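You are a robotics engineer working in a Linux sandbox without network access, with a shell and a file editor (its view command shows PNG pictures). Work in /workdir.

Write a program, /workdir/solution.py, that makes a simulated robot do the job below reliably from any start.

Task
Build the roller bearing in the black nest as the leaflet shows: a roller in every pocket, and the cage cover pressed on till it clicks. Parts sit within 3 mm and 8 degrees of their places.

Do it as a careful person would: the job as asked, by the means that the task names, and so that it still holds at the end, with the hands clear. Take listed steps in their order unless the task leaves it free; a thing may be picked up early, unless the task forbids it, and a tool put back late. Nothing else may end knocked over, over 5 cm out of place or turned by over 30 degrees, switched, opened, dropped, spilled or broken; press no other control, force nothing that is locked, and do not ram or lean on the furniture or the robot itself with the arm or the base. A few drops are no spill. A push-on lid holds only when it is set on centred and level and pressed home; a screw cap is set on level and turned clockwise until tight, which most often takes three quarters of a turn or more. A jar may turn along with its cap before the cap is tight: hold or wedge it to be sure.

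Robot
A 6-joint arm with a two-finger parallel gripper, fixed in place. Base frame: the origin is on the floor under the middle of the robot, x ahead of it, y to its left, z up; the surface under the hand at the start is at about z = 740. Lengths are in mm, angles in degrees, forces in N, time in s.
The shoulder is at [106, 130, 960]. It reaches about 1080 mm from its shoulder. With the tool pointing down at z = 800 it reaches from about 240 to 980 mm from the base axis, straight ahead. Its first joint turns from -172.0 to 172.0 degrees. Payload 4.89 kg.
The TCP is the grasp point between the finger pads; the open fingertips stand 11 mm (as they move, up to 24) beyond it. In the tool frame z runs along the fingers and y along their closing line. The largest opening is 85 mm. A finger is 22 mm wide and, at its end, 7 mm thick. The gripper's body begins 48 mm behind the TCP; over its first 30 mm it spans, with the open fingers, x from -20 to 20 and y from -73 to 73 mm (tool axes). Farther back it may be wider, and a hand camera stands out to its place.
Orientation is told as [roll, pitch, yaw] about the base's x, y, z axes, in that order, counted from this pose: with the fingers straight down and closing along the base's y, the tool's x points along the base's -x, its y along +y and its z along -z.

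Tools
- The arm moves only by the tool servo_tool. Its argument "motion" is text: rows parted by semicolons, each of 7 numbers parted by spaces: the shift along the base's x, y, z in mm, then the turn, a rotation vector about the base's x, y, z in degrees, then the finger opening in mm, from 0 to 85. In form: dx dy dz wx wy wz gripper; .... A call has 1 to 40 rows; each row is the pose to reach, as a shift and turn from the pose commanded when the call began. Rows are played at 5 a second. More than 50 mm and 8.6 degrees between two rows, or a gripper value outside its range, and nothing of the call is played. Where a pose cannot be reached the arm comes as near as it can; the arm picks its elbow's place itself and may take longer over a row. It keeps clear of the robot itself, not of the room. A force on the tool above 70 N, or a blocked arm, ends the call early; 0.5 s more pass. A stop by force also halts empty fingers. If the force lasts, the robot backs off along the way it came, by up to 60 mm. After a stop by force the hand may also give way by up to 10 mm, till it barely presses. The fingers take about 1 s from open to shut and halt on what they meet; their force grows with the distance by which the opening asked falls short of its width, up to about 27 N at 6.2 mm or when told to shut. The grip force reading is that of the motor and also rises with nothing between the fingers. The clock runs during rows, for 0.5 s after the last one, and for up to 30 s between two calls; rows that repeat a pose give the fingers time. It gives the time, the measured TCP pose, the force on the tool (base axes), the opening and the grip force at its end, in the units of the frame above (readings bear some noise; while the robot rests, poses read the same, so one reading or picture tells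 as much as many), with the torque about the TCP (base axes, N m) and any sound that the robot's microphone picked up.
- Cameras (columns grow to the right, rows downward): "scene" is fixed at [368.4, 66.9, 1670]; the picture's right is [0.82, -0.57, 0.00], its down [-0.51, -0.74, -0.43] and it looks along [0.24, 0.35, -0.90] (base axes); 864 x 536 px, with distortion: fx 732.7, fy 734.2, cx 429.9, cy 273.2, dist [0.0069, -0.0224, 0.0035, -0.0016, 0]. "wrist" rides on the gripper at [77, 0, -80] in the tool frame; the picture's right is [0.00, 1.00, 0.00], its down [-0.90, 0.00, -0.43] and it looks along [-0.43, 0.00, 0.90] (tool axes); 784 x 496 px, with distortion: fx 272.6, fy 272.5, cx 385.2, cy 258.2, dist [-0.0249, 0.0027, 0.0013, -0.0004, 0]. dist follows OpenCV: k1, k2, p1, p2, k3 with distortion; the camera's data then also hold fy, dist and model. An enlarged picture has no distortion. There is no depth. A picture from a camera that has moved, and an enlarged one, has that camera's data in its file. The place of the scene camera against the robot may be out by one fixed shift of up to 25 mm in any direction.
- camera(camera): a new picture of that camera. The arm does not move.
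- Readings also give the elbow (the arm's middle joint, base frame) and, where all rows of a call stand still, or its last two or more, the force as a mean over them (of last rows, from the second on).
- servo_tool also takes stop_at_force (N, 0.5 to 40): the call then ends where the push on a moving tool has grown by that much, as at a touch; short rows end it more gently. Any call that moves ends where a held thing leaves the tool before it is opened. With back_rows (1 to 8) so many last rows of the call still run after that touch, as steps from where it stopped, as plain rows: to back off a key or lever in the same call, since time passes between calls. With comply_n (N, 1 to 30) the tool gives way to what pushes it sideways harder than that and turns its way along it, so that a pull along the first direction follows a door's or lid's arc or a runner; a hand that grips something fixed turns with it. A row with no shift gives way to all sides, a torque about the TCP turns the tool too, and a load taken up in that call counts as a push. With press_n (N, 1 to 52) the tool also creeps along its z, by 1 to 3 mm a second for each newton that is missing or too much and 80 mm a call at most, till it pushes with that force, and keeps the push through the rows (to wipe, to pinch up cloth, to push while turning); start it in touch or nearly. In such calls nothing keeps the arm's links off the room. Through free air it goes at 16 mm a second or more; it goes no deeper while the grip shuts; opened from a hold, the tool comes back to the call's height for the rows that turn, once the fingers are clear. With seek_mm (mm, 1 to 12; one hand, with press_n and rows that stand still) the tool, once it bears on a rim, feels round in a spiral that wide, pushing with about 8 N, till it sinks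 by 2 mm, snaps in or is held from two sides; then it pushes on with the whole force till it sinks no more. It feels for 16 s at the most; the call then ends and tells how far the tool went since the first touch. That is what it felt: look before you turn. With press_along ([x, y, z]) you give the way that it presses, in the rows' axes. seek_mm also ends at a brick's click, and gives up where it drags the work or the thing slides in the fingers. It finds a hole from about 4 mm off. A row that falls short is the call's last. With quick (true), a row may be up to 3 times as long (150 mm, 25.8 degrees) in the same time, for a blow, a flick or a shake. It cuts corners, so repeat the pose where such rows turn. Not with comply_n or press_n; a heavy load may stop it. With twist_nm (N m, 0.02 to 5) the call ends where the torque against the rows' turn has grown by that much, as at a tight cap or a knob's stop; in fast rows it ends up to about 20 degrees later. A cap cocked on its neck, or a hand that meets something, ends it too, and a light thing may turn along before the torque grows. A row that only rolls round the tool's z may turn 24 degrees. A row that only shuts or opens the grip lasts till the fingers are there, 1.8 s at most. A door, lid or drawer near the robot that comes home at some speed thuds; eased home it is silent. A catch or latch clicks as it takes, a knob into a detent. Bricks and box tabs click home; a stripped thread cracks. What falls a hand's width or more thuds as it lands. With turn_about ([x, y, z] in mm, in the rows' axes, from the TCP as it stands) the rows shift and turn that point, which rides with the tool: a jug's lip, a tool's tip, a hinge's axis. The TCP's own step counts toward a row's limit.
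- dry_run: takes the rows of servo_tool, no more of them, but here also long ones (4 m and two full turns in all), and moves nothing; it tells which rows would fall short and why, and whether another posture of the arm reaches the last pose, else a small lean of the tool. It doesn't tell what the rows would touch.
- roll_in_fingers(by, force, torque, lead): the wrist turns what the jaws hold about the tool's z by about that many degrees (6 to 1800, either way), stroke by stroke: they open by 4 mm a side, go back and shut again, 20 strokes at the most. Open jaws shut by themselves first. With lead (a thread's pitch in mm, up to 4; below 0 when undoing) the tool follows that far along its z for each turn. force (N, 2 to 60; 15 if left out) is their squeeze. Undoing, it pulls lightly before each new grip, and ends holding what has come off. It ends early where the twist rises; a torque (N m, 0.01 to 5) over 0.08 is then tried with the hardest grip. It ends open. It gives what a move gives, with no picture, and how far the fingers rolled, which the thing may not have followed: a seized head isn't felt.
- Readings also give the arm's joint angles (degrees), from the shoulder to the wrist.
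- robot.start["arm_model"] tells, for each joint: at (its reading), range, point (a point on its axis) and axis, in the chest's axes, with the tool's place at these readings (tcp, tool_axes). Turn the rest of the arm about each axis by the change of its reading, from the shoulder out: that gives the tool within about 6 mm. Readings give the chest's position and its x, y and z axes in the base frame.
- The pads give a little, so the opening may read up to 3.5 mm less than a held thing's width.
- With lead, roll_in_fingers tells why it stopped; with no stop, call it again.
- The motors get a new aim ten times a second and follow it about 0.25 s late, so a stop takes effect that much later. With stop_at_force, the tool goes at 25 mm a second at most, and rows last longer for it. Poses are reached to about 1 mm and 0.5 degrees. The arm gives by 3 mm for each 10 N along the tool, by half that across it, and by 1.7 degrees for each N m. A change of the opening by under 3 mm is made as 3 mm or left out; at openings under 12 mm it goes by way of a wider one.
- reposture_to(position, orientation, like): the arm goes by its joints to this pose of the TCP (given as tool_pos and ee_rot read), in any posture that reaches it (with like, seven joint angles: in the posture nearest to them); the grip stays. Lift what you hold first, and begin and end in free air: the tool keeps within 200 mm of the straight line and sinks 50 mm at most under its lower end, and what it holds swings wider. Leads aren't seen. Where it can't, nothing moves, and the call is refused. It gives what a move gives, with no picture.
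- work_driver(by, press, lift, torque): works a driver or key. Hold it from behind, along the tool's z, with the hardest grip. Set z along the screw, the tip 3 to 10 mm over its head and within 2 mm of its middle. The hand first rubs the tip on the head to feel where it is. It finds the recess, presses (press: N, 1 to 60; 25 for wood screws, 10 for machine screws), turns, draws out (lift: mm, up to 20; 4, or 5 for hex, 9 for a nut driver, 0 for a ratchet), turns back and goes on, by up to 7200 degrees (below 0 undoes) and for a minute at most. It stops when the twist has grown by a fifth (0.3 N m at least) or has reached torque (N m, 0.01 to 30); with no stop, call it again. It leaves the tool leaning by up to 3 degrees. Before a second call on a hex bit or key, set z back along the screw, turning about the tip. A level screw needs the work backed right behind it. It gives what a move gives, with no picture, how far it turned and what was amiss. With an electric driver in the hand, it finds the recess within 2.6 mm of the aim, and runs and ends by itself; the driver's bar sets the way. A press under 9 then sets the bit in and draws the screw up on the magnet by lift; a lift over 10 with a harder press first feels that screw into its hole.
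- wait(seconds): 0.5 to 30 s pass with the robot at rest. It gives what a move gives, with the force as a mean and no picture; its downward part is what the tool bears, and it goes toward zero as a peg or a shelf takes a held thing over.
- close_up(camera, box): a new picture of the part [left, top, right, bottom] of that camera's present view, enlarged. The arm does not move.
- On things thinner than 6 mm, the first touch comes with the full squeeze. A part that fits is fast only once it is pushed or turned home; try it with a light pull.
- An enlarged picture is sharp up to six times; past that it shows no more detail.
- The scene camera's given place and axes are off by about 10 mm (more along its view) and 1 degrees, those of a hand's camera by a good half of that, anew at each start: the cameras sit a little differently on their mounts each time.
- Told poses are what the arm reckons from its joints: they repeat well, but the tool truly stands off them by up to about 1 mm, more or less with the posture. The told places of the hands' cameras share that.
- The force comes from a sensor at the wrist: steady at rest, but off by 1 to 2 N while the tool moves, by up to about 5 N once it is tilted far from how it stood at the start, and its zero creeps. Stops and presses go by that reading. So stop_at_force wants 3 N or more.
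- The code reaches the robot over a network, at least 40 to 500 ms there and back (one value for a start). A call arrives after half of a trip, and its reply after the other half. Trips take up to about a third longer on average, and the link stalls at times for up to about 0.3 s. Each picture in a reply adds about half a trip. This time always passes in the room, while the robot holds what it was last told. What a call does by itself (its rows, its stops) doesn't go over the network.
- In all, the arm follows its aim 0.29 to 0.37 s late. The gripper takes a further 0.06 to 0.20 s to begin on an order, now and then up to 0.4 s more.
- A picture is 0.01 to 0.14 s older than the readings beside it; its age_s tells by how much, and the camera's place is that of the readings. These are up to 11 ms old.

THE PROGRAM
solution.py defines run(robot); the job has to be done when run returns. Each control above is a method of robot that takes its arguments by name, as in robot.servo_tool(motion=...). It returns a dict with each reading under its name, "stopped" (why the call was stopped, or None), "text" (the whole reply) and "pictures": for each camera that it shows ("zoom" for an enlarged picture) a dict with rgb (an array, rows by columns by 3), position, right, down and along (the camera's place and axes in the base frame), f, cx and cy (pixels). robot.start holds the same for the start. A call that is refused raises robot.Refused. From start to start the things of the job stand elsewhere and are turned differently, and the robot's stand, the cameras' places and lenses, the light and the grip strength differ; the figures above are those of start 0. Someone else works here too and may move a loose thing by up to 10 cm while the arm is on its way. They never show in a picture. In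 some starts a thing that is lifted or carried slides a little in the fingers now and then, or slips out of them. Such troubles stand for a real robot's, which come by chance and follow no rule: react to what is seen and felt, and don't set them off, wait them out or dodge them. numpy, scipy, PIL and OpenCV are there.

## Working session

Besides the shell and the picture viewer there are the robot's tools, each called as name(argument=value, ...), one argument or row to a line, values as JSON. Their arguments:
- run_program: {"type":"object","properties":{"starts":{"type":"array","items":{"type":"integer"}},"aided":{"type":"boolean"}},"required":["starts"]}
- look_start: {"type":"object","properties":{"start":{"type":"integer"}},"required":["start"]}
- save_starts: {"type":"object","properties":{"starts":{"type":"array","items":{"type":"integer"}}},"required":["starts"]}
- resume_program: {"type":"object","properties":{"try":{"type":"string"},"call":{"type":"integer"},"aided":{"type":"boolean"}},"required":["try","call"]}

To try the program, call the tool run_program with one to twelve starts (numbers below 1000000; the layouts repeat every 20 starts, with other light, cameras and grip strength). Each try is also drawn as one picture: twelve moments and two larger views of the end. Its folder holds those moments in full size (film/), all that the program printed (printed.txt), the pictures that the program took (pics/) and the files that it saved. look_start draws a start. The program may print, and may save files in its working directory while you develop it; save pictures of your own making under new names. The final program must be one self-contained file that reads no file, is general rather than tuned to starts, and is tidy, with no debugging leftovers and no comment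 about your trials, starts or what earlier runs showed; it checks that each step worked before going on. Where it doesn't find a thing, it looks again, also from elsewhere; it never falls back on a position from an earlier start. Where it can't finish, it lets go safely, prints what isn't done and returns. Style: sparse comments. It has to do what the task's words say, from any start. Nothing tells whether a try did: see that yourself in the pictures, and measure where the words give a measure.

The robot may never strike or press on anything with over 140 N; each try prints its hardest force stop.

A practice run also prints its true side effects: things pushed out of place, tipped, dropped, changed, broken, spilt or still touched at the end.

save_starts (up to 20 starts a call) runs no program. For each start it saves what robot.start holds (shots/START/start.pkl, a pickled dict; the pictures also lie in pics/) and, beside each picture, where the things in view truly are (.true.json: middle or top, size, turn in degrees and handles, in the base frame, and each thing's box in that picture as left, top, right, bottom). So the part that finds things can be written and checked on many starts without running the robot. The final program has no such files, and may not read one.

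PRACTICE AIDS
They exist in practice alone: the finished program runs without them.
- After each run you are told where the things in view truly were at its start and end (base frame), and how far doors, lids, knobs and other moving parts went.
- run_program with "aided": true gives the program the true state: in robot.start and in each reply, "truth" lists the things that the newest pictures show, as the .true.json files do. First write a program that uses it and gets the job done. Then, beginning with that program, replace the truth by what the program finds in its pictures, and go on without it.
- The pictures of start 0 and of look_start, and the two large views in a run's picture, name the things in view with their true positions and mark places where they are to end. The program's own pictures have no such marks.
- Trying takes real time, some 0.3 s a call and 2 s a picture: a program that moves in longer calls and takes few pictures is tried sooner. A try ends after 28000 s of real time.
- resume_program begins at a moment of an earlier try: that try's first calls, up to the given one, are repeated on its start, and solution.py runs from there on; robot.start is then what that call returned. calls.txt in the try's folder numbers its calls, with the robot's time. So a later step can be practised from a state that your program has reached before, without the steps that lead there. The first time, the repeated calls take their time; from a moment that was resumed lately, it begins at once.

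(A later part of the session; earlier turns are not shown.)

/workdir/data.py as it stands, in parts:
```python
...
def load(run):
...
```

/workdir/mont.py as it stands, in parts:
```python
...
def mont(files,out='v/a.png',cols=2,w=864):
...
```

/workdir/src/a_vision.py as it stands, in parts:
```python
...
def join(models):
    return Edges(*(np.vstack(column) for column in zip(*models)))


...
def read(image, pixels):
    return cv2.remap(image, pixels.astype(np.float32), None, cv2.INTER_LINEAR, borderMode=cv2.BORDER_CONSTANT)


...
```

```bash
cd /workdir; cat runs/010_start1/debug.txt | cut -c1-200 | head -150
```

```text
6/p2 t=9 nest [587.0 357.3 757.3] 0.62
16/p7 t=36 mount [-0.1 0.7 -1.4 -0.1 0.5 -0.2] [586.5 359.4 760.0] 0.09
31/p14 t=67 nest check [-0.2 -0.3 0.0] -0.00 0.56
32/p15 t=67 choose [573.0 717.9 767.0] ([573.0 717.9 765.7] 45.00 0 0.02)
35/p17 t=73 standing outer ring [573.0 717.9 767.0] [0.2 1.0 0.0] 0.62
35/p17 t=73 tilted [0.2 1.0 -0.1] 0.41 0.62
35/p17 t=73 choose [573.1 718.9 767.0] ([573.1 718.9 765.7] 45.00 0 0.02)
37/p18 t=77 again [0.1 0.2 0.0] 0.55
39/p18 t=84 gap 72.00
42/p19 t=91 nest check [-0.6 -0.2 0.0] 0.76 0.40
43/p20 t=91 in hand outer ring 0.46 [0.6 0.0 0.4] [-0.2 -0.2 -0.0] 0.46
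44/p20 t=98 insert outer ring [586.5 359.4 786.2] False 0.00
48/p21 t=104 nest check [-0.4 -0.3 0.0] 0.04 0.49
49/p22 t=104 seated outer ring [-0.0 0.0 -0.1] 0.67
49/p22 t=104 state outer ring 0 False
49/p22 t=104 choose [523.5 557.4 764.0] ([523.5 557.4 773.7] 90.00 0 1.51)
52/p24 t=110 standing cage [523.5 558.9 764.0] [0.1 -0.3 0.0] 0.70
52/p24 t=110 tilted [0.2 -0.6 0.5] 0.54 0.72
52/p24 t=110 choose [523.6 558.6 764.0] ([523.6 558.6 773.7] 62.33 0 0.68)
55/p25 t=117 again [-0.0 -0.1 0.0] 0.72
57/p25 t=123 gap 57.20
60/p26 t=129 nest check [-0.2 -0.6 0.0] 0.60 0.46
61/p27 t=129 in hand cage 0.64 [0.5 -0.2 -0.0] [-0.1 -0.2 -0.2] 0.64
62/p27 t=135 insert cage [586.5 359.4 807.9] False 0.00
66/p28 t=140 nest check [0.3 -0.3 0.0] 0.10 0.66
67/p29 t=140 seated cage [0.5 0.1 0.6] 0.80
67/p29 t=140 state cage 0 False
67/p29 t=140 choose [649.5 474.9 767.0] ([649.5 474.9 778.0] 30.00 0 0.04)
70/p31 t=145 standing inner ring [649.5 474.9 767.0] [1.0 0.1 0.0] 0.65
70/p31 t=145 tilted [0.9 0.0 0.4] 0.16 0.66
70/p31 t=145 choose [650.5 475.0 767.0] ([650.5 475.0 778.0] 30.00 0 0.04)
72/p32 t=149 again [-0.2 0.1 0.0] 0.60
74/p32 t=155 gap 36.40
77/p33 t=161 nest check [-0.3 -0.6 0.0] 0.66 0.51
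78/p34 t=161 in hand inner ring 0.59 [-0.5 0.1 0.3] [-0.0 -0.3 0.0] 0.59
80/p34 t=169 insert inner ring [586.5 359.4 811.2] False 0.00
84/p35 t=174 nest check [0.2 -0.5 0.0] 0.09 0.68
85/p36 t=174 seated inner ring [0.1 -0.1 -0.4] 0.74
85/p36 t=174 pockets [0.5 -0.1 24.0] -7.66 0.84 0.21/1.0 0.16/0.9 0.21/0.9 0.17/1.0 0.18/0.8 0.20/0.8 0.17/0.8 0.19/1.0 0.18/0.9
85/p36 t=174 state inner ring 0 False
85/p36 t=174 choose [586.5 267.9 760.0] ([586.5 267.9 774.1] 60.00 0 1.38)
88/p38 t=180 standing roller [586.5 266.4 760.0] [-0.1 0.6 0.0] 0.67
88/p38 t=180 choose [586.3 267.0 760.0] ([586.3 267.0 774.1] 52.50 0 1.16)
90/p39 t=184 again [0.2 -0.2 0.0] 0.68
92/p39 t=190 gap 12.00
95/p40 t=196 nest check [0.1 -0.3 0.0] 0.84 0.68
96/p41 t=196 in hand roller 0.56 [0.9 0.1 -1.4] [0.2 -0.8 0.0] 0.57
97/p41 t=201 insert roller [578.9 335.8 812.3] False 0.00
101/p42 t=207 nest check [0.2 -0.6 0.0] 0.09 0.67
102/p43 t=207 pockets [0.4 -0.2 24.0] -7.71 0.82 0.17/1.0 0.15/0.9 0.21/0.9 0.17/0.9 0.19/0.8 0.21/0.8 0.65/0.0 0.19/1.0 0.20/0.9
102/p43 t=207 state roller 8 False
102/p43 t=207 choose [672.0 324.9 760.0] ([672.0 324.9 774.1] 15.00 0 0.05)
105/p45 t=211 standing roller [673.5 323.4 760.0] [0.1 1.1 0.0] 0.62
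105/p45 t=211 choose [673.5 324.5 760.0] ([673.5 324.5 774.1] 15.00 0 0.05)
107/p46 t=215 again [-0.5 -0.1 0.0] 0.52
109/p46 t=221 gap 11.60
112/p47 t=226 nest check [-0.0 -0.3 0.0] -0.09 0.65
113/p48 t=226 in hand roller 0.47 [1.7 0.2 -2.3] [0.6 -0.8 0.0] 0.49
114/p48 t=232 insert roller [608.4 347.9 812.3] False 0.00
118/p49 t=237 nest check [0.3 -0.3 0.0] 0.09 0.67
119/p50 t=237 pockets [0.5 -0.2 24.0] -8.11 0.82 0.16/1.0 0.16/0.8 0.21/0.9 0.16/0.9 0.18/0.9 0.21/0.9 0.67/0.0 0.20/1.0 0.68/0.0
119/p50 t=237 state roller 7 False
119/p50 t=237 choose [543.0 444.9 760.0] ([543.0 444.9 774.1] 75.00 0 1.32)
122/p52 t=244 standing roller [543.0 446.4 760.0] [-0.2 0.4 0.0] 0.66
122/p52 t=244 choose [542.8 446.8 760.0] ([542.8 446.8 774.1] 67.50 0 1.09)
124/p53 t=248 again [-0.0 -0.0 0.0] 0.71
126/p53 t=254 gap 12.00
129/p54 t=260 nest check [-0.1 -0.1 0.0] 0.25 0.64
130/p55 t=260 in hand roller 0.50 [0.7 0.2 -0.7] [-0.5 -0.4 -0.0] 0.49
131/p55 t=265 insert roller [569.9 377.9 812.3] False 0.00
135/p56 t=270 nest check [-0.2 -0.2 0.0] 0.13 0.67
136/p57 t=270 pockets [0.0 -0.2 24.0] -7.96 0.82 0.17/0.9 0.15/0.8 0.22/0.9 0.60/0.0 0.20/0.9 0.20/0.9 0.65/0.0 0.18/1.0 0.68/0.0
136/p57 t=270 state roller 6 False
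136/p57 t=270 choose [451.5 339.9 760.0] ([451.5 339.9 774.1] 22.50 0 0.10)
139/p59 t=276 standing roller [448.5 339.9 760.0] [1.0 0.1 0.0] 0.59
139/p59 t=276 choose [449.5 340.1 760.0] ([449.5 340.1 774.1] 22.50 0 0.11)
141/p60 t=280 again [-0.0 0.1 0.0] 0.57
143/p60 t=286 gap 12.00
146/p61 t=292 nest check [0.1 -0.4 0.0] 0.24 0.67
147/p62 t=292 in hand roller 0.58 [0.4 0.1 -0.4] [-0.2 0.1 0.0] 0.58
148/p62 t=297 insert roller [561.9 362.9 812.3] False 0.00
152/p63 t=303 nest check [0.0 -0.4 0.0] 0.01 0.68
153/p64 t=303 pockets [0.3 -0.3 24.0] -7.81 0.80 0.18/1.0 0.15/0.8 0.22/0.8 0.63/0.0 0.68/0.0 0.20/0.9 0.67/0.0 0.19/1.0 0.68/0.0
153/p64 t=303 state roller 5 False
153/p64 t=303 choose [724.5 327.9 760.0] ([724.5 327.9 774.1] 0.00 0 1.25)
156/p66 t=308 standing roller [726.0 327.9 760.0] [0.7 0.7 0.0] 0.52
156/p66 t=308 choose [726.7 328.7 760.0] ([726.7 328.7 774.1] 0.00 0 0.48)
158/p67 t=312 again [0.1 0.1 0.0] 0.53
160/p67 t=318 gap 12.00
163/p68 t=324 nest check [-0.3 -0.0 0.0] -0.87 0.66
164/p69 t=324 in hand roller 0.53 [1.6 -0.2 -2.0] [-0.7 -0.2 -0.0] 0.54
165/p69 t=329 insert roller [610.7 364.7 812.3] False 0.00
169/p70 t=335 nest check [-0.2 -0.4 0.0] -0.03 0.67
170/p71 t=335 pockets [0.1 -0.3 24.0] -7.58 0.79 0.69/0.0 0.15/0.8 0.21/0.9 0.63/0.0 0.66/0.0 0.18/0.9 0.67/0.0 0.19/1.0 0.68/0.0
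170/p71 t=335 state roller 4 False
170/p71 t=335 choose [705.0 261.9 760.0] ([705.0 261.9 774.1] 7.50 0 0.10)
173/p73 t=340 standing roller [705.0 260.4 760.0] [0.4 0.8 0.0] 0.60
173/p73 t=340 choose [705.4 261.2 760.0] ([705.4 261.2 774.1] 7.50 0 0.10)
175/p74 t=345 again [-0.1 -0.0 0.0] 0.54
177/p74 t=351 gap 12.00
180/p75 t=356 nest check [-0.2 0.4 0.0] -1.23 0.63
181/p76 t=356 in hand roller 0.58 [0.6 0.3 -0.5] [0.5 -0.3 0.0] 0.60
182/p76 t=362 insert roller [595.9 336.5 812.3] False 0.00
186/p77 t=367 nest check [0.1 -0.6 0.0] 0.28 0.67
187/p78 t=367 pockets [0.2 -0.3 24.0] -7.61 0.79 0.71/0.0 0.15/0.9 0.21/0.9 0.62/0.0 0.65/0.0 0.20/0.9 0.68/0.0 0.69/0.0 0.69/0.0
187/p78 t=367 state roller 3 False
187/p78 t=367 choose [433.5 440.4 760.0] ([433.5 440.4 774.1] 37.50 0 0.04)
190/p80 t=373 standing roller [433.5 441.9 760.0] [1.1 0.4 0.0] 0.60
190/p80 t=373 choose [434.6 442.4 760.0] ([434.6 442.4 774.1] 37.50 0 0.03)
192/p81 t=376 again [0.1 -0.0 0.0] 0.60
194/p81 t=383 gap 12.00
197/p82 t=388 nest check [-0.0 -0.4 0.0] 0.25 0.64
198/p83 t=388 in hand roller 0.62 [1.0 0.2 -1.8] [0.2 -0.2 -0.0] 0.63
199/p83 t=394 insert roller [585.4 384.2 812.3] False 0.00
203/p84 t=399 nest check [-0.1 -0.3 0.0] 0.07 0.68
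204/p85 t=399 pockets [-0.2 -0.2 24.0] -7.00 0.79 0.68/0.0 0.16/0.8 0.69/0.0 0.61/0.0 0.62/0.0 0.19/0.9 0.69/0.0 0.69/0.0 0.72/0.0
204/p85 t=399 state roller 2 False
204/p85 t=399 choose [550.5 108.9 767.0] ([550.5 108.9 781.1] -22.50 0 22.05)
207/p87 t=406 standing roller [550.5 108.9 767.0] [0.7 0.1 0.0] 0.76
207/p87 t=406 choose [551.2 109.1 767.0] ([551.2 109.1 781.1] 75.00 0 16.06)
210/p88 t=416 again [0.1 0.2 0.0] 0.80
212/p88 t=422 gap 12.00
215/p89 t=428 nest check [0.0 -0.0 0.0] -0.16 0.62
216/p90 t=428 in hand roller 0.65 [0.2 0.1 -0.2] [-0.0 0.4 0.0] 0.65
217/p90 t=434 insert roller [565.7 345.9 812.3] False 0.00
221/p91 t=440 nest check [-0.2 -0.4 0.0] 0.00 0.67
222/p92 t=440 pockets [-0.2 -0.1 24.0] -6.99 0.78 0.70/0.0 0.17/0.9 0.67/0.0 0.64/0.0 0.65/0.0 0.70/0.0 0.70/0.0 0.69/0.0 0.71/0.0
222/p92 t=440 state roller 1 False
222/p92 t=440 choose [520.5 182.4 760.0] ([520.5 182.4 774.1] -22.50 0 0.85)
225/p94 t=446 standing roller [519.0 186.9 760.0] [13.0 -5.5 -19.2] 0.21
225/p94 t=446 lying [513.8 190.0 746.0] 157.04 0.28
225/p94 t=446 choose [519.0 186.9 760.0] ([519.0 186.9 774.1] -15.00 0 4.29)
228/p96 t=452 standing roller [517.5 186.9 760.0] [14.6 -5.0 -19.2] 0.21
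228/p96 t=452 lying [513.5 189.3 746.0] 153.28 0.29
228/p96 t=452 choose [522.4 184.8 746.0] ([506.7 192.8 764.6] 153.00 -52.00 4.53)
231/p97 t=465 again [-0.1 0.4 0.0] 0.37
233/p97 t=473 gap 12.00
234/p97 t=476 spot (449.96 210.94 740.00) -19.19 2.09
238/p97 t=492 set down [0.0 0.0 0.0]
242/p98 t=498 choose [448.5 210.9 760.0] ([448.5 210.9 774.1] 7.50 0 0.10)
245/p100 t=502 standing roller [450.0 210.9 760.0] [2.6 0.6 -5.5] 0.62
245/p100 t=502 choose [452.6 211.6 754.5] ([452.6 211.6 768.6] 7.50 0 0.10)
247/p101 t=507 again [0.9 0.2 0.0] 0.45
249/p101 t=513 gap 12.00
252/p102 t=520 nest check [-0.5 -0.4 0.0] 0.10 0.66
253/p103 t=520 in hand roller 0.41 [5.1 0.1 -6.8] [-0.3 -0.6 -0.0] 0.56
255/p103 t=527 insert roller [606.2 381.0 812.4] False 0.00
259/p104 t=532 nest check [-0.4 -0.6 0.0] -0.01 0.68
260/p105 t=532 pockets [-0.4 -0.3 24.0] -6.99 0.77 0.69/0.0 0.62/0.0 0.68/0.0 0.62/0.0 0.66/0.0 0.71/0.0 0.69/0.0 0.68/0.0 0.70/0.0
260/p105 t=532 state roller 0 False
```

View /workdir/runs/010_start1/film.png

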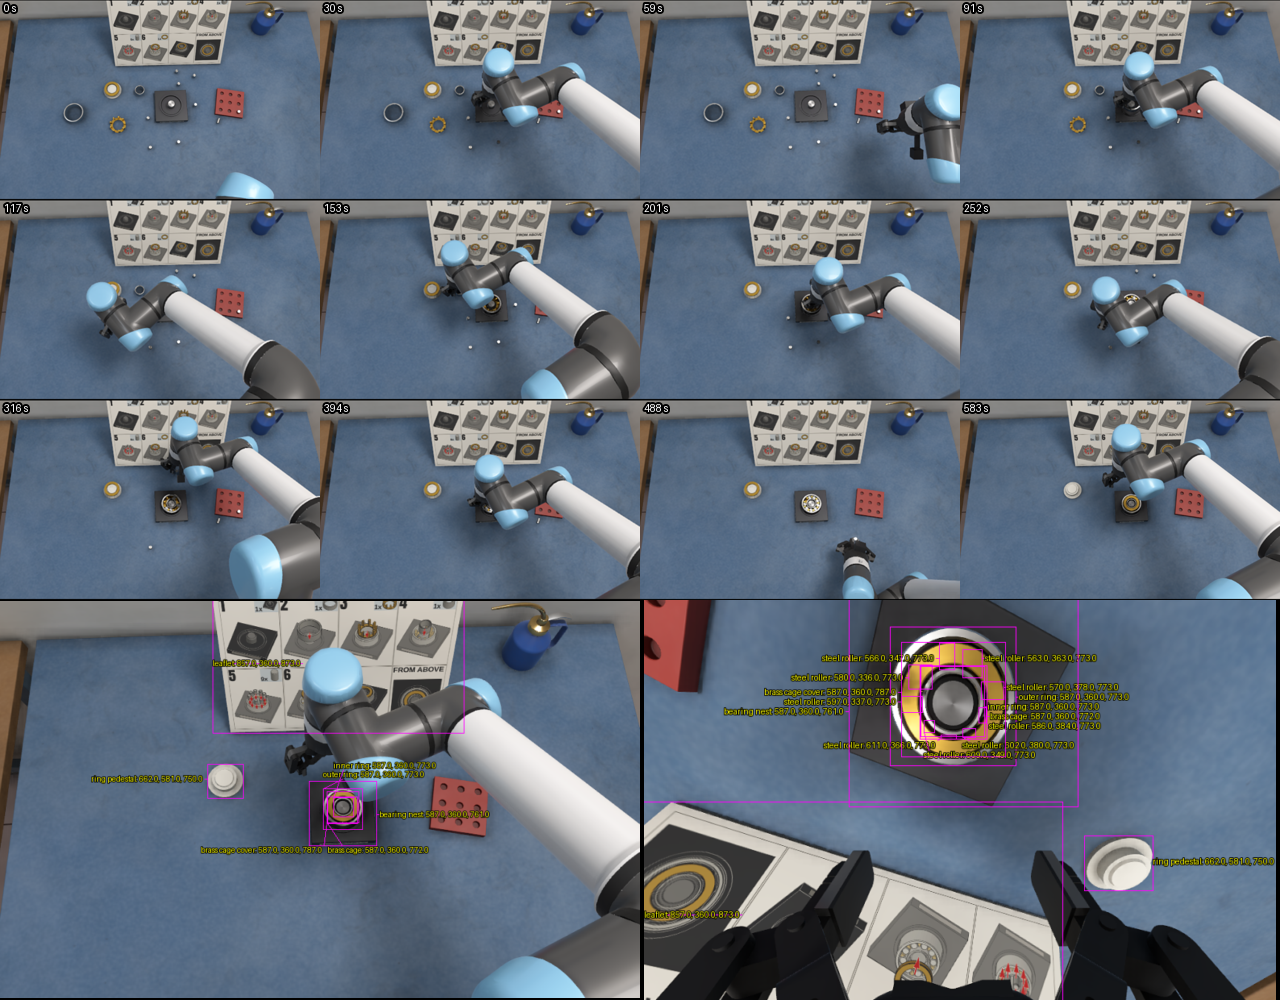

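```bash
cd /workdir; sed -n 150,200p runs/010_start1/debug.txt | cut -c1-160; for s in 3 46 61; do echo == $s; grep -v -E "nest check|again|gap 1|state roller . False|pockets|insert roller.*False" runs/010_start$s/debug.txt | cut -c1-150 | awk '!/choose/ || $NF+0>3' | grep -v -E "standing roller.* 0.0\] 0\.[4-8]" ; done
```

```text
260/p105 t=532 state roller 0 False
260/p105 t=532 choose [661.5 579.9 763.0] ([661.5 579.9 776.6] 52.50 0 0.53)
263/p107 t=538 standing cover [661.5 579.9 763.0] [-0.1 0.5 0.0] 0.62
263/p107 t=538 tilted [-0.3 0.4 0.6] 0.56 0.63
263/p107 t=538 choose [661.3 580.5 763.0] ([661.3 580.5 776.6] 37.50 0 0.08)
265/p108 t=543 again [-0.0 -0.1 0.0] 0.58
267/p108 t=549 gap 57.60
270/p109 t=555 nest check [-0.7 -0.3 0.0] -1.04 0.48
271/p110 t=555 in hand cover 0.58 [0.6 0.1 -0.3] [-0.6 0.0 -0.0] 0.59
272/p110 t=560 insert cover [586.5 359.4 807.9] False 0.00
276/p111 t=566 nest check [-0.1 -0.2 0.0] -0.04 0.68
277/p112 t=566 seated cover [0.1 -0.0 1.3] 0.73
277/p112 t=566 state cover 0 False
   [280] stopped in row 19: the force on the tool changed by as much  [587.1, 359.8, 812.3] [-0.8, -0.2, 2.9] heard=snap
280/p112 t=577 press (587.10 359.80 812.30) snap
283/p113 t=581 nest check [-0.4 -0.3 0.0] 0.01 0.69
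284/p114 t=581 seated cover [-0.3 0.1 0.3] 0.76
== 3
6/p2 t=9 nest [583.4 311.6 756.6] 0.66
16/p7 t=35 mount [-2.5 0.3 -1.9 -0.5 0.0 0.2] [586.2 310.1 760.0] 0.09
35/p17 t=68 standing outer ring [533.7 434.6 767.0] [0.8 0.9 0.0] 0.61
35/p17 t=68 tilted [1.0 1.0 -0.5] 0.62 0.62
39/p18 t=78 gap 72.00
43/p20 t=84 in hand outer ring 0.45 [0.2 -0.2 0.2] [-0.4 -0.1 0.0] 0.46
44/p20 t=91 insert outer ring [586.2 310.1 786.2] False 0.00
49/p22 t=96 seated outer ring [0.0 0.0 0.1] 0.60
49/p22 t=96 state outer ring 0 False
52/p24 t=100 standing cage [671.7 442.1 764.0] [0.2 0.1 0.0] 0.63
52/p24 t=100 tilted [0.1 -0.1 0.3] 0.43 0.64
57/p25 t=112 gap 57.20
61/p27 t=118 in hand cage 0.67 [0.9 0.2 -0.3] [-0.2 0.0 -0.2] 0.67
62/p27 t=123 insert cage [586.2 310.1 807.9] False 0.00
67/p29 t=128 seated cage [-0.6 0.0 0.6] 0.79
67/p29 t=128 state cage 0 False
70/p31 t=133 standing inner ring [508.2 554.6 767.0] [0.3 0.3 0.0] 0.67
70/p31 t=133 tilted [0.2 0.2 0.1] 0.23 0.67
74/p32 t=143 gap 36.50
78/p34 t=149 in hand inner ring 0.60 [0.1 -0.2 0.0] [-0.7 -0.3 -0.0] 0.61
79/p34 t=155 insert inner ring [586.2 310.1 811.2] False 0.00
84/p36 t=160 seated inner ring [-0.6 -0.6 -0.3] 0.69
84/p36 t=160 state inner ring 0 False
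95/p41 t=180 in hand roller 0.50 [0.1 -0.1 -0.1] [-0.4 -0.2 0.0] 0.52
112/p48 t=209 in hand roller 0.48 [0.9 0.1 -1.4] [0.5 -0.2 0.0] 0.49
   [113] stopped in row 11: the force on the tool changed by as much  [608.8, 322.0, 818.9] [0.4, 0.3, -0.1] heard=None
113/p48 t=213 insert roller [608.0 321.8 812.3] True 6.60
117/p50 t=216 in hand roller 0.48 [1.3 -0.0 -1.9] [0.3 -0.1 -0.0] 0.49
135/p57 t=247 in hand roller 0.64 [-0.6 0.1 0.3] [0.4 0.1 0.0] 0.65
   [149] stopped in row 7: the held thing left the tool; the commande [615.3, 479.1, 833.1] [0.6, 0.3, -0.2] heard=None
149/p62 t=274 SETBACK the part slipped out [615.3 479.1 833.1]
153/p64 t=277 state roller 6 None
164/p69 t=298 in hand roller 0.62 [1.0 -0.1 -1.0] [-0.2 -0.1 -0.0] 0.62
181/p76 t=327 in hand roller 0.47 [0.0 -0.2 -0.8] [0.0 -0.4 0.0] 0.47
198/p83 t=357 in hand roller 0.67 [1.2 -0.0 -1.8] [0.5 -0.9 0.0] 0.68
215/p90 t=386 in hand roller 0.55 [1.0 -0.1 -1.3] [-0.0 -0.6 -0.0] 0.55
232/p97 t=419 in hand roller 0.62 [1.2 -0.1 -0.8] [-0.5 0.1 -0.0] 0.63
249/p104 t=450 in hand roller 0.54 [1.2 -0.1 -1.3] [-0.6 -0.7 -0.0] 0.55
255/p106 t=460 choose [670.2 557.6 763.0] ([670.7 558.9 778.1] 67.50 9 8.41)
258/p108 t=467 standing cover [671.7 557.6 763.0] [-0.3 1.8 0.0] 0.65
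258/p108 t=467 tilted [-0.3 1.8 0.1] 0.24 0.65
263/p109 t=479 gap 57.60
267/p111 t=485 in hand cover 0.59 [0.4 -0.1 -0.3] [-0.1 -0.7 0.0] 0.60
268/p111 t=489 insert cover [586.2 310.1 807.9] False 0.00
273/p113 t=494 seated cover [0.1 0.4 1.0] 0.73
273/p113 t=494 state cover 0 False
   [276] stopped in row 18: the force on the tool changed by as much  [586.6, 310.3, 812.8] [-0.5, 0.2, 4.8] heard=snap
276/p113 t=505 press (586.60 310.30 812.80) snap
280/p115 t=508 seated cover [-0.2 0.1 0.2] 0.76
== 46
6/p2 t=7 nest [498.6 587.1 761.9] 0.67
16/p7 t=30 mount [5.7 -6.9 -0.2 -0.2 -0.1 -0.1] [490.8 587.1 760.0] 0.09
35/p17 t=62 standing outer ring [339.3 507.6 767.0] [0.8 1.1 0.0] 0.63
35/p17 t=62 tilted [1.0 1.3 -0.5] 0.66 0.63
39/p18 t=70 gap 72.10
43/p20 t=76 in hand outer ring 0.52 [0.0 -0.1 0.7] [0.0 -0.3 0.0] 0.52
45/p20 t=84 insert outer ring [490.8 587.1 786.2] False 0.00
50/p22 t=88 seated outer ring [-0.3 -0.4 -0.3] 0.62
50/p22 t=88 state outer ring 0 False
50/p22 t=88 choose [646.8 720.6 764.0] ([647.3 721.9 775.1] 70.00 9 18.48)
53/p24 t=92 standing cage [646.8 722.1 764.0] [-0.3 0.4 0.0] 0.62
53/p24 t=92 tilted [-0.2 0.5 -0.3] 0.52 0.63
53/p24 t=92 choose [646.5 722.5 764.0] ([647.3 723.6 775.1] 53.41 9 4.23)
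57/p25 t=101 gap 57.00
61/p27 t=106 in hand cage 0.60 [0.7 0.2 0.3] [0.0 0.0 -0.1] 0.60
62/p27 t=111 insert cage [491.8 588.0 809.4] False 0.00
67/p29 t=114 seated cage [-0.6 -0.1 0.4] 0.79
67/p29 t=114 state cage 0 False
70/p31 t=120 standing inner ring [376.8 722.1 767.0] [-0.1 0.7 0.0] 0.61
70/p31 t=120 tilted [-0.1 0.6 0.3] 0.26 0.61
75/p32 t=131 gap 36.40
79/p34 t=136 in hand inner ring 0.65 [0.0 -0.1 0.6] [0.1 -0.7 -0.0] 0.65
80/p34 t=141 insert inner ring [490.8 587.1 811.2] False 0.00
85/p36 t=145 seated inner ring [-0.1 0.1 -0.7] 0.70
85/p36 t=145 state inner ring 0 False
   [93] stopped in row 7: the held thing left the tool; the commande [509.7, 474.6, 833.4] [0.1, 0.0, -0.2] heard=None
93/p39 t=159 SETBACK the part slipped out [509.7 474.6 833.4]
97/p41 t=162 state roller 9 None
108/p46 t=178 in hand roller 0.58 [0.4 -0.1 -0.9] [-0.3 -0.5 0.0] 0.60
   [122] stopped in row 7: the held thing left the tool; the commande [522.7, 710.0, 832.5] [-0.3, 0.4, -0.2] heard=None
122/p51 t=199 SETBACK the part slipped out [522.7 710.0 832.5]
126/p53 t=201 state roller 8 None
137/p58 t=217 in hand roller 0.58 [0.7 -0.0 -0.8] [-0.3 -0.4 0.0] 0.58
154/p65 t=242 in hand roller 0.58 [1.2 -0.1 -1.9] [-1.0 -0.5 -0.0] 0.61
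171/p72 t=267 in hand roller 0.60 [1.2 -0.3 -1.2] [-1.1 -0.2 -0.0] 0.60
188/p79 t=291 in hand roller 0.54 [0.4 -0.2 -0.3] [-0.6 -0.1 -0.0] 0.55
206/p86 t=319 in hand roller 0.65 [1.3 0.1 -0.7] [0.8 -0.1 0.0] 0.65
223/p93 t=345 in hand roller 0.57 [0.7 -0.3 -0.7] [-1.4 -0.5 0.0] 0.59
229/p95 t=354 choose [729.3 723.6 760.0] ([726.1 721.2 776.4] 37.50 21 8.46)
232/p97 t=358 choose [730.7 725.3 760.0] ([727.5 722.9 776.4] 37.50 21 8.46)
240/p100 t=371 in hand roller 0.53 [1.8 -0.2 -1.2] [-0.4 -0.0 -0.0] 0.55
246/p102 t=380 choose [793.8 650.1 760.0] ([790.4 648.1 776.4] 30.00 21 8.51)
249/p104 t=385 choose [793.3 652.1 760.0] ([790.1 649.7 776.4] 37.50 21 8.51)
257/p107 t=399 in hand roller 0.65 [0.9 -0.1 -1.7] [-0.1 -0.7 0.0] 0.66
266/p111 t=413 standing cover [184.8 633.6 763.0] [1.4 0.1 0.0] 0.69
266/p111 t=413 tilted [1.4 0.1 -0.0] 0.27 0.69
271/p112 t=424 gap 58.10
275/p114 t=430 in hand cover 0.61 [1.4 -0.0 0.0] [0.0 -0.2 0.0] 0.61
276/p114 t=433 insert cover [490.8 587.1 807.8] False 0.00
281/p116 t=438 seated cover [-0.7 -0.3 1.4] 0.74
281/p116 t=438 state cover 0 False
   [284] stopped in row 19: the force on the tool changed by as much  [491.4, 587.1, 812.1] [-1.1, -0.4, 5.0] heard=snap
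284/p116 t=448 press (491.40 587.10 812.10) snap
288/p118 t=451 seated cover [-0.4 0.2 0.2] 0.75
== 61
6/p2 t=9 nest [582.5 364.6 765.6] 0.67
16/p7 t=35 mount [-5.9 -1.5 7.4 -0.3 0.1 0.4] [586.8 360.7 760.0] 0.11
35/p17 t=70 standing outer ring [573.3 719.2 767.0] [-0.2 0.9 0.0] 0.64
35/p17 t=70 tilted [-0.1 1.1 -0.5] 0.25 0.66
39/p18 t=81 gap 72.00
43/p20 t=88 in hand outer ring 0.50 [-0.5 0.2 1.1] [-0.1 -0.2 -0.0] 0.50
44/p20 t=95 insert outer ring [586.8 360.7 786.2] False 0.00
49/p22 t=100 seated outer ring [-0.2 -0.4 -0.6] 0.66
49/p22 t=100 state outer ring 0 False
52/p24 t=105 standing cage [523.8 560.2 764.0] [-0.1 -0.6 0.0] 0.71
52/p24 t=105 tilted [-0.2 -0.6 0.1] 0.54 0.73
56/p25 t=115 gap 57.20
60/p27 t=120 in hand cage 0.64 [-0.0 0.4 -0.0] [-0.2 -0.5 -0.1] 0.64
61/p27 t=126 insert cage [586.8 360.7 807.9] False 0.00
66/p29 t=131 seated cage [0.9 0.4 -0.0] 0.82
66/p29 t=131 state cage 0 False
69/p31 t=135 standing inner ring [649.8 476.2 767.0] [1.0 0.1 0.0] 0.64
69/p31 t=135 tilted [0.9 0.0 0.2] 0.22 0.65
73/p32 t=145 gap 36.50
77/p34 t=150 in hand inner ring 0.63 [0.2 0.2 0.1] [-0.4 -0.6 -0.0] 0.64
79/p34 t=157 insert inner ring [586.8 360.7 811.2] False 0.00
84/p36 t=162 seated inner ring [-0.5 -0.7 -1.6] 0.70
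84/p36 t=162 state inner ring 0 False
95/p41 t=183 in hand roller 0.50 [0.3 0.1 -0.8] [0.5 -0.8 0.0] 0.50
   [96] stopped in row 11: the force on the tool changed by as much  [587.0, 335.8, 817.5] [-0.5, 0.1, 0.6] heard=None
96/p41 t=188 insert roller [587.5 335.9 812.3] True 5.20
100/p43 t=191 in hand roller 0.49 [1.1 0.3 -1.7] [0.4 -1.4 0.0] 0.50
   [102] stopped in row 11: the force on the tool changed by as much  [586.8, 335.8, 817.5] [0.0, -0.5, 1.0] heard=None
102/p43 t=197 insert roller [587.5 335.9 812.3] True 5.20
106/p45 t=200 in hand roller 0.48 [0.4 0.1 -0.9] [-0.4 -0.6 -0.0] 0.49
   [108] stopped in row 11: the force on the tool changed by as much  [589.2, 336.6, 817.5] [0.0, -0.2, 0.8] heard=None
108/p45 t=206 insert roller [588.8 336.4 812.3] True 5.20
112/p47 t=209 in hand roller 0.44 [3.2 -0.2 -4.5] [-0.2 -2.5 -0.0] 0.45
130/p54 t=239 in hand roller 0.39 [1.7 0.1 0.6] [-0.1 -0.9 0.0] 0.52
   [132] stopped in row 9: the force on the tool changed by as much a [613.0, 357.5, 822.2] [-0.2, -0.1, 0.5] heard=None
132/p54 t=245 insert roller [613.2 357.7 812.5] True 9.73
136/p56 t=247 in hand roller 0.53 [-0.3 -0.0 0.4] [0.0 0.0 0.0] 0.55
   [137] stopped in row 11: the force on the tool changed by as much  [612.2, 358.4, 820.7] [-0.1, -0.5, -0.5] heard=None
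137/p56 t=252 insert roller [613.2 357.7 812.5] True 8.23
141/p58 t=255 in hand roller 0.50 [-0.2 0.0 0.1] [-0.7 0.9 0.0] 0.52
   [143] stopped in row 10: the force on the tool changed by as much  [613.4, 358.8, 821.8] [-0.9, 0.1, 0.3] heard=None
143/p58 t=261 insert roller [614.6 358.3 812.5] True 9.33
147/p60 t=263 in hand roller 0.56 [-0.3 0.0 0.3] [-0.4 1.0 0.0] 0.57
165/p67 t=295 in hand roller 0.60 [0.6 0.2 -1.1] [0.1 -0.3 0.0] 0.60
182/p74 t=326 in hand roller 0.63 [0.9 0.1 -0.8] [-0.7 -0.5 -0.0] 0.64
188/p76 t=336 choose [724.8 329.2 760.0] ([724.6 329.2 774.6] -0.00 -3 4.22)
199/p81 t=356 in hand roller 0.54 [1.3 -0.0 -0.6] [0.1 -0.3 0.0] 0.55
216/p88 t=386 in hand roller 0.49 [1.5 -0.2 -1.4] [-0.5 -0.4 -0.0] 0.51
233/p95 t=416 in hand roller 0.62 [1.3 0.2 -1.5] [0.2 -0.6 -0.0] 0.62
239/p97 t=427 choose [552.3 110.2 767.0] ([552.3 110.2 781.1] 75.00 0 17.12)
242/p99 t=434 choose [552.0 110.2 767.0] ([552.0 110.2 781.1] -7.50 0 13.63)
251/p102 t=454 in hand roller 0.56 [-0.1 0.2 0.3] [-0.4 -0.0 -0.0] 0.56
257/p104 t=464 choose [522.3 177.7 760.0] ([522.3 177.7 774.1] -37.50 0 21.42)
260/p106 t=472 standing roller [519.3 188.2 760.0] [12.9 -5.9 -19.2] 0.24
260/p106 t=472 lying [514.3 190.8 746.0] 155.86 0.39
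260/p106 t=472 choose [523.4 186.7 746.0] ([507.3 193.8 764.6] 156.00 -52.00 4.62)
266/p107 t=496 spot (451.83 213.67 740.00) -18.89 2.07
270/p107 t=511 set down [0.0 0.0 0.0]
285/p113 t=537 in hand roller 0.51 [0.6 0.3 -0.5] [0.2 -0.0 0.0] 0.51
294/p117 t=552 standing cover [661.8 581.2 763.0] [-0.2 0.5 0.0] 0.63
294/p117 t=552 tilted [-0.2 0.4 0.1] 0.25 0.63
298/p118 t=562 gap 57.50
302/p120 t=568 in hand cover 0.57 [1.0 0.1 -0.1] [-0.5 0.0 -0.0] 0.59
303/p120 t=572 insert cover [586.8 360.7 807.9] False 0.00
308/p122 t=577 seated cover [-0.2 -0.3 0.6] 0.74
308/p122 t=577 state cover 0 False
   [311] stopped in row 19: the force on the tool changed by as much  [586.6, 361.3, 811.8] [-1.0, 0.1, 3.8] heard=snap
311/p122 t=588 press (586.60 361.30 811.80) snap
315/p124 t=592 seated cover [-0.3 -0.0 -0.2] 0.77
```

```bash
cd /workdir; cat > t12.py <<'E'
import json,glob,numpy as np
for s in range(20):
    T={}
    for f in glob.glob(f'shots/{s}/**/*.true.json',recursive=True):
        j=json.load(open(f))
        j=j if isinstance(j,list) else j.get('things',j)
        if 'scene' in f: T=j
    if s==0: print(T[0])
    g=lambda n:[t for t in T if t['name']==n]
    o=[]
    for n in ('bearing nest','leaflet','roller holder','ring pedestal'):
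        o.append(' '.join('%s %s'%(np.round(t.get('middle')[:2]).astype(int), t.get('turn',t.get('turned_deg',''))) for t in g(n)))
    print(s,len(g('steel roller')),o,sorted(set(t['name'] for t in T)-{'bearing nest','leaflet','roller holder','ring pedestal','steel roller','outer ring','inner ring','brass cage','brass cage cover'}))
E
python3 t12.py; cat data.py viz.py mont.py
```

```text
{'name': 'outer ring', 'centre': [521.0, 493.0, 753.0], 'size': [72.0, 72.0, 27.0], 'yaw': -20.0, 'tilt': 0, 'foot_top_z': [740.0, 767.0], 'box': [327, 233, 382, 288]}
import pickle, glob, os, re, numpy as np, cv2
def load(run):
    d = pickle.load(open(run + '/log.pkl', 'rb'))
    files = sorted(f for f in glob.glob(run + '/pics/*.png') if not os.path.basename(f).startswith('000_'))
    files = [f for f in files if re.search(r'\d+_(wrist|zoom|scene)\.png$', f)]
    assert len(files) == len(d['log']), (len(files), len(d['log']))
    for e, f in zip(d['log'], files):
        assert e['cam'] in f
        e['file'] = f
    return d
def pic(e):
    return dict(e['pic'], rgb=cv2.imread(e['file'])[..., ::-1].copy())
RUNS = sorted(glob.glob('runs/007_*') + glob.glob('runs/008_*'))
RUNS = [r for r in RUNS if os.path.isdir(r)]
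def draw(view, edges, frame, im=None, col=(0,0,255)):
    im = view.rgb[...,::-1].astype(np.uint8).copy() if im is None else im
    e = visible(view, edges, frame)
    for p in view.project(apply(frame, e.point)): cv2.circle(im, (int(p[0]*8),int(p[1]*8)), 12, col, -1, cv2.LINE_AA, 3)
    return im
def V(d, e): return View(pic(e), d['mount'], e['gap'], d.get('table'))
import sys,cv2,numpy as np
def mont(files,out='v/a.png',cols=2,w=864):
    ims=[]
    for f in files:
        im=cv2.imread(f) if isinstance(f,str) else f
        h=int(w*0.625)
        s=min(w/im.shape[1],h/im.shape[0])
        im=cv2.resize(im,None,fx=s,fy=s,interpolation=cv2.INTER_AREA)
        c=np.zeros((h,w,3),np.uint8); c[:im.shape[0],:im.shape[1]]=im[:h,:w]
        if isinstance(f,str): cv2.putText(c,'/'.join(f.split('/')[-2:]),(4,14),0,.45,(0,255,255),1)
        ims.append(c)
    while len(ims)%cols: ims.append(np.zeros_like(ims[0]))
    cv2.imwrite(out,np.vstack([np.hstack(ims[i:i+cols]) for i in range(0,len(ims),cols)]))
if __name__=='__main__':
    mont(sys.argv[4:],sys.argv[1],int(sys.argv[2]),int(sys.argv[3]))Traceback (most recent call last):
  File "/workdir/t12.py", line 12, in <module>
    o.append(' '.join('%s %s'%(np.round(t.get('middle')[:2]).astype(int), t.get('turn',t.get('turned_deg',''))) for t in g(n)))
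             ~~~~~~~~^^^^^^^^^^^^^^^^^^^^^^^^^^^^^^^^^^^^^^^^^^^^^^^^^^^^^^^^^^^^^^^^^^^^^^^^^^^^^^^^^^^^^^^^^^^^^^^^^^^^^^^^^
  File "/workdir/t12.py", line 12, in <genexpr>
    o.append(' '.join('%s %s'%(np.round(t.get('middle')[:2]).astype(int), t.get('turn',t.get('turned_deg',''))) for t in g(n)))
                                        ~~~~~~~~~~~~~~~^^^^
TypeError: 'NoneType' object is not subscriptable
```

```bash
cd /workdir; grep -E "^(84|9[0-9]|1[0-4][0-9])/" runs/010_start61/debug.txt | grep -E "pockets|nest check|insert" | cut -c1-150; cat > t13.py <<'E'
exec(open('src/a_vision.py').read()); exec(open('viz.py').read())
from data import *
from mont import mont
d=load('runs/010_start61')
ims=[]
for n in (41,43,45,47,54,56):
    e=d['log'][n-1]; ims.append(e['file'])
mont(ims,'v/a.png',3,520)
E
python3 t13.py
```

```text
84/p36 t=162 pockets [-1.5 -0.8 24.0] 11.46 0.86 0.15/0.5 0.17/0.8 0.18/1.0 0.17/1.0 0.21/1.0 0.17/1.0 0.18/1.0 0.20/0.8 0.22/0.7
94/p40 t=183 nest check [-0.4 -0.6 0.0] 0.00 0.66
96/p41 t=188 insert roller [587.5 335.9 812.3] True 5.20
99/p42 t=191 nest check [-0.3 -0.7 0.0] -0.72 0.65
102/p43 t=197 insert roller [587.5 335.9 812.3] True 5.20
105/p44 t=200 nest check [-0.2 -0.7 0.0] 0.16 0.66
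108/p45 t=206 insert roller [588.8 336.4 812.3] True 5.20
111/p46 t=209 nest check [-0.6 -1.0 0.0] -0.27 0.66
114/p47 t=215 insert roller [586.1 335.3 812.3] False 0.00
118/p48 t=220 nest check [0.2 -0.7 0.0] -0.07 0.65
119/p49 t=220 pockets [-0.9 -0.8 24.0] 11.92 0.85 0.18/0.5 0.16/0.9 0.22/1.0 0.17/1.0 0.19/1.0 0.18/1.0 0.69/0.1 0.23/0.9 0.24/0.8
129/p53 t=239 nest check [-0.7 -0.7 0.0] -0.06 0.64
132/p54 t=245 insert roller [613.2 357.7 812.5] True 9.73
135/p55 t=247 nest check [-0.5 -0.9 0.0] 0.27 0.63
137/p56 t=252 insert roller [613.2 357.7 812.5] True 8.23
140/p57 t=255 nest check [-0.2 -0.6 0.0] 0.20 0.62
143/p58 t=261 insert roller [614.6 358.3 812.5] True 9.33
146/p59 t=263 nest check [-0.1 -0.7 0.0] 0.12 0.62
149/p60 t=269 insert roller [611.8 357.2 812.5] False 0.00
```

View /workdir/v/a.png

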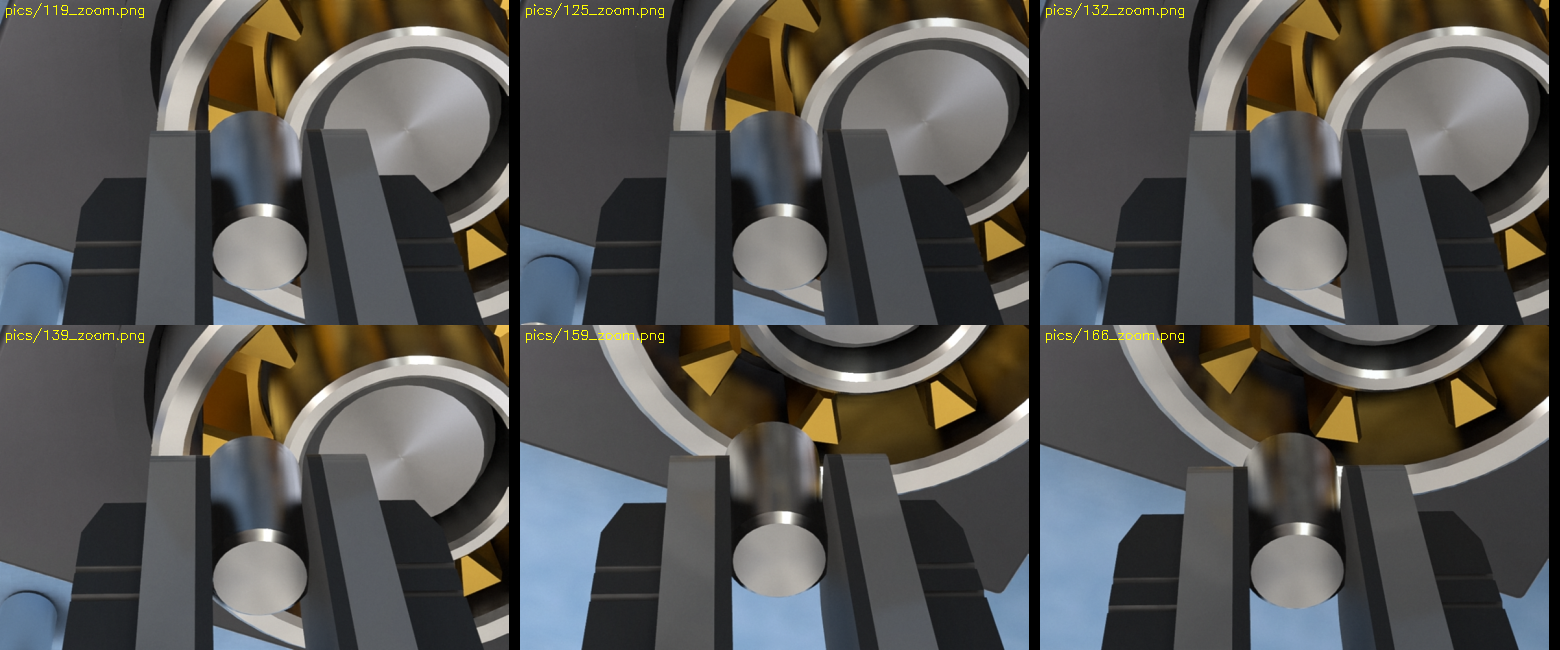

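```bash
cd /workdir; sed -i "s/t.get('middle')/t['centre']/; s/t.get('turn',t.get('turned_deg',''))/t['yaw']/" t12.py; python3 t12.py | cut -c1-170; ls runs/00[2-6]*/pics | grep -i zoom | head -30; ls v | head -50
```

```text
{'name': 'outer ring', 'centre': [521.0, 493.0, 753.0], 'size': [72.0, 72.0, 27.0], 'yaw': -20.0, 'tilt': 0, 'foot_top_z': [740.0, 767.0], 'box': [327, 233, 382, 288]}
0 9 ['', '', '[657 170] -90.0', ''] []
1 9 ['', '', '', ''] []
2 9 ['[637 360] -90.0', '', '[657 170] -90.0', ''] []
3 9 ['', '', '', ''] []
4 9 ['[587 360] -90.0', '', '[607 170] -90.0', '[614 592] -119.0'] []
5 9 ['', '', '', ''] []
6 9 ['', '', '', ''] []
7 9 ['[587 260] -90.0', '', '[607  70] -90.0', ''] ['oil can']
8 9 ['[687 360] -90.0', '', '', '[768 585] -94.0'] []
9 9 ['[637 360] -90.0', '', '[657 170] -90.0', ''] []
10 9 ['', '', '[607 220] -90.0', ''] ['oil can']
11 9 ['[587 260] -90.0', '', '', '[604 464] -87.0'] []
12 9 ['[ 493 -620] -135.0', '', '', ''] []
13 9 ['', '', '', ''] []
14 9 ['', '', '', ''] []
15 9 ['', '', '', ''] []
16 9 ['[587 260] -90.0', '', '', '[594 575] -67.0'] []
17 9 ['', '', '', '[753 179] -59.0'] []
18 9 ['', '', '', ''] []
19 9 ['[ 634 -337] -135.0', '', '', ''] []
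001_zoom.json
001_zoom.png
002_zoom.json
002_zoom.png
003_zoom.json
003_zoom.png
004_zoom.json
004_zoom.png
005_zoom.json
005_zoom.png
005_zoom.json
005_zoom.png
009_zoom.json
009_zoom.png
012_zoom.json
012_zoom.png
016_zoom.json
016_zoom.png
019_zoom.json
019_zoom.png
023_zoom.json
023_zoom.png
026_zoom.json
026_zoom.png
030_zoom.json
030_zoom.png
032_zoom.json
032_zoom.png
034_zoom.json
034_zoom.png
a.png
b.png
sc0.png
sc1.png
sc2.png
sc3.png
sc4.png
```

```bash
cd /workdir; cat > t12.py <<'E'
import json,glob,numpy as np
for s in range(20):
    T=json.load(open(glob.glob(f'shots/{s}/**/*scene.true.json',recursive=True)[0]))
    T=T if isinstance(T,list) else T['things']
    R=np.array([t['centre'][:2] for t in T if t['name']=='steel roller'])
    print(s,np.round(R.mean(0)), round(np.degrees(np.arctan2(*R.mean(0)[::-1]))), [ (t['name'][:6],t['centre'][:2],t['tilt']) for t in T if t['name'] in('outer ring','inner ring','brass cage','brass cage cover')], sum(t['tilt']>30 for t in T), sum(t['centre'][2]==757 for t in T))
E
python3 t12.py | cut -c1-200; ls runs/002_start4/pics; python3 mont.py v/a.png 2 800 $(ls runs/002_start4/pics/*zoom.png | head -4)
```

```text
0 [659. 270.] 22 [('outer ', [521.0, 493.0], 0), ('inner ', [536.0, 618.0], 0), ('brass ', [750.0, 460.0], 0), ('brass ', [699.0, 589.0], 0)] 0 0
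1 [577. 301.] 28 [('outer ', [574.0, 720.0], 0), ('inner ', [651.0, 476.0], 0), ('brass ', [524.0, 559.0], 0), ('brass ', [662.0, 581.0], 0)] 1 1
2 [684. 245.] 20 [('outer ', [705.0, 501.0], 0), ('inner ', [483.0, 447.0], 0), ('brass ', [676.0, 718.0], 0), ('brass ', [674.0, 611.0], 0)] 0 0
3 [607. 255.] 23 [('outer ', [536.0, 436.0], 0), ('inner ', [510.0, 555.0], 0), ('brass ', [673.0, 442.0], 0), ('brass ', [673.0, 559.0], 0)] 0 0
4 [571. 321.] 29 [('outer ', [412.0, 580.0], 0), ('inner ', [428.0, 370.0], 0), ('brass ', [672.0, 479.0], 0), ('brass ', [614.0, 592.0], 0)] 0 0
5 [649. 284.] 24 [('outer ', [579.0, 691.0], 0), ('inner ', [669.0, 760.0], 0), ('brass ', [818.0, 524.0], 0), ('brass ', [749.0, 627.0], 0)] 0 0
6 [581. 621.] 47 [('outer ', [340.0, 508.0], 0), ('inner ', [376.0, 723.0], 0), ('brass ', [646.0, 722.0], 0), ('brass ', [186.0, 633.0], 0)] 0 0
7 [560. 192.] 19 [('outer ', [468.0, 568.0], 0), ('inner ', [619.0, 412.0], 0), ('brass ', [707.0, 395.0], 0), ('brass ', [584.0, 582.0], 0)] 0 0
8 [645. 215.] 18 [('outer ', [686.0, 725.0], 0), ('inner ', [560.0, 407.0], 0), ('brass ', [540.0, 496.0], 0), ('brass ', [768.0, 585.0], 0)] 0 0
9 [604. 313.] 27 [('outer ', [467.0, 624.0], 0), ('inner ', [603.0, 596.0], 0), ('brass ', [765.0, 436.0], 0), ('brass ', [702.0, 634.0], 0)] 0 0
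10 [614. 371.] 31 [('outer ', [600.0, 544.0], 0), ('inner ', [475.0, 404.0], 0), ('brass ', [486.0, 741.0], 0), ('brass ', [632.0, 655.0], 0)] 0 0
11 [653. 180.] 15 [('outer ', [469.0, 277.0], 0), ('inner ', [675.0, 572.0], 0), ('brass ', [406.0, 463.0], 0), ('brass ', [604.0, 464.0], 0)] 0 0
12 [ 402. -664.] -59 [('outer ', [384.0, -431.0], 0), ('inner ', [576.0, -387.0], 0), ('brass ', [571.0, -726.0], 0), ('brass ', [737.0, -532.0], 0)] 0 0
13 [619. 179.] 16 [('outer ', [572.0, 488.0], 0), ('inner ', [435.0, 528.0], 0), ('brass ', [697.0, 484.0], 0), ('brass ', [658.0, 603.0], 0)] 0 0
14 [559. 169.] 17 [('outer ', [582.0, 682.0], 0), ('inner ', [452.0, 281.0], 0), ('brass ', [485.0, 508.0], 0), ('brass ', [587.0, 461.0], 0)] 0 0
15 [580. 555.] 44 [('outer ', [287.0, 544.0], 0), ('inner ', [113.0, 508.0], 0), ('brass ', [537.0, 700.0], 0), ('brass ', [328.0, 674.0], 0)] 0 0
16 [632. 164.] 15 [('outer ', [517.0, 460.0], 0), ('inner ', [664.0, 437.0], 0), ('brass ', [486.0, 113.0], 0), ('brass ', [594.0, 575.0], 0)] 0 0
17 [ 698. -294.] -23 [('outer ', [608.0, 84.0], 0), ('inner ', [618.0, -86.0], 0), ('brass ', [582.0, -182.0], 0), ('brass ', [753.0, 179.0], 0)] 0 0
18 [632. 282.] 24 [('outer ', [454.0, 418.0], 0), ('inner ', [556.0, 468.0], 0), ('brass ', [756.0, 420.0], 0), ('brass ', [625.0, 601.0], 0)] 0 0
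19 [ 616. -441.] -36 [('outer ', [533.0, -258.0], 0), ('inner ', [750.0, -231.0], 0), ('brass ', [794.0, -110.0], 0), ('brass ', [844.0, -295.0], 0)] 0 0
000_scene.json
000_scene.png
000_wrist.json
000_wrist.png
001_zoom.json
001_zoom.png
002_zoom.json
002_zoom.png
003_zoom.json
003_zoom.png
004_zoom.json
004_zoom.png
005_zoom.json
005_zoom.png
007_wrist.json
007_wrist.png
```

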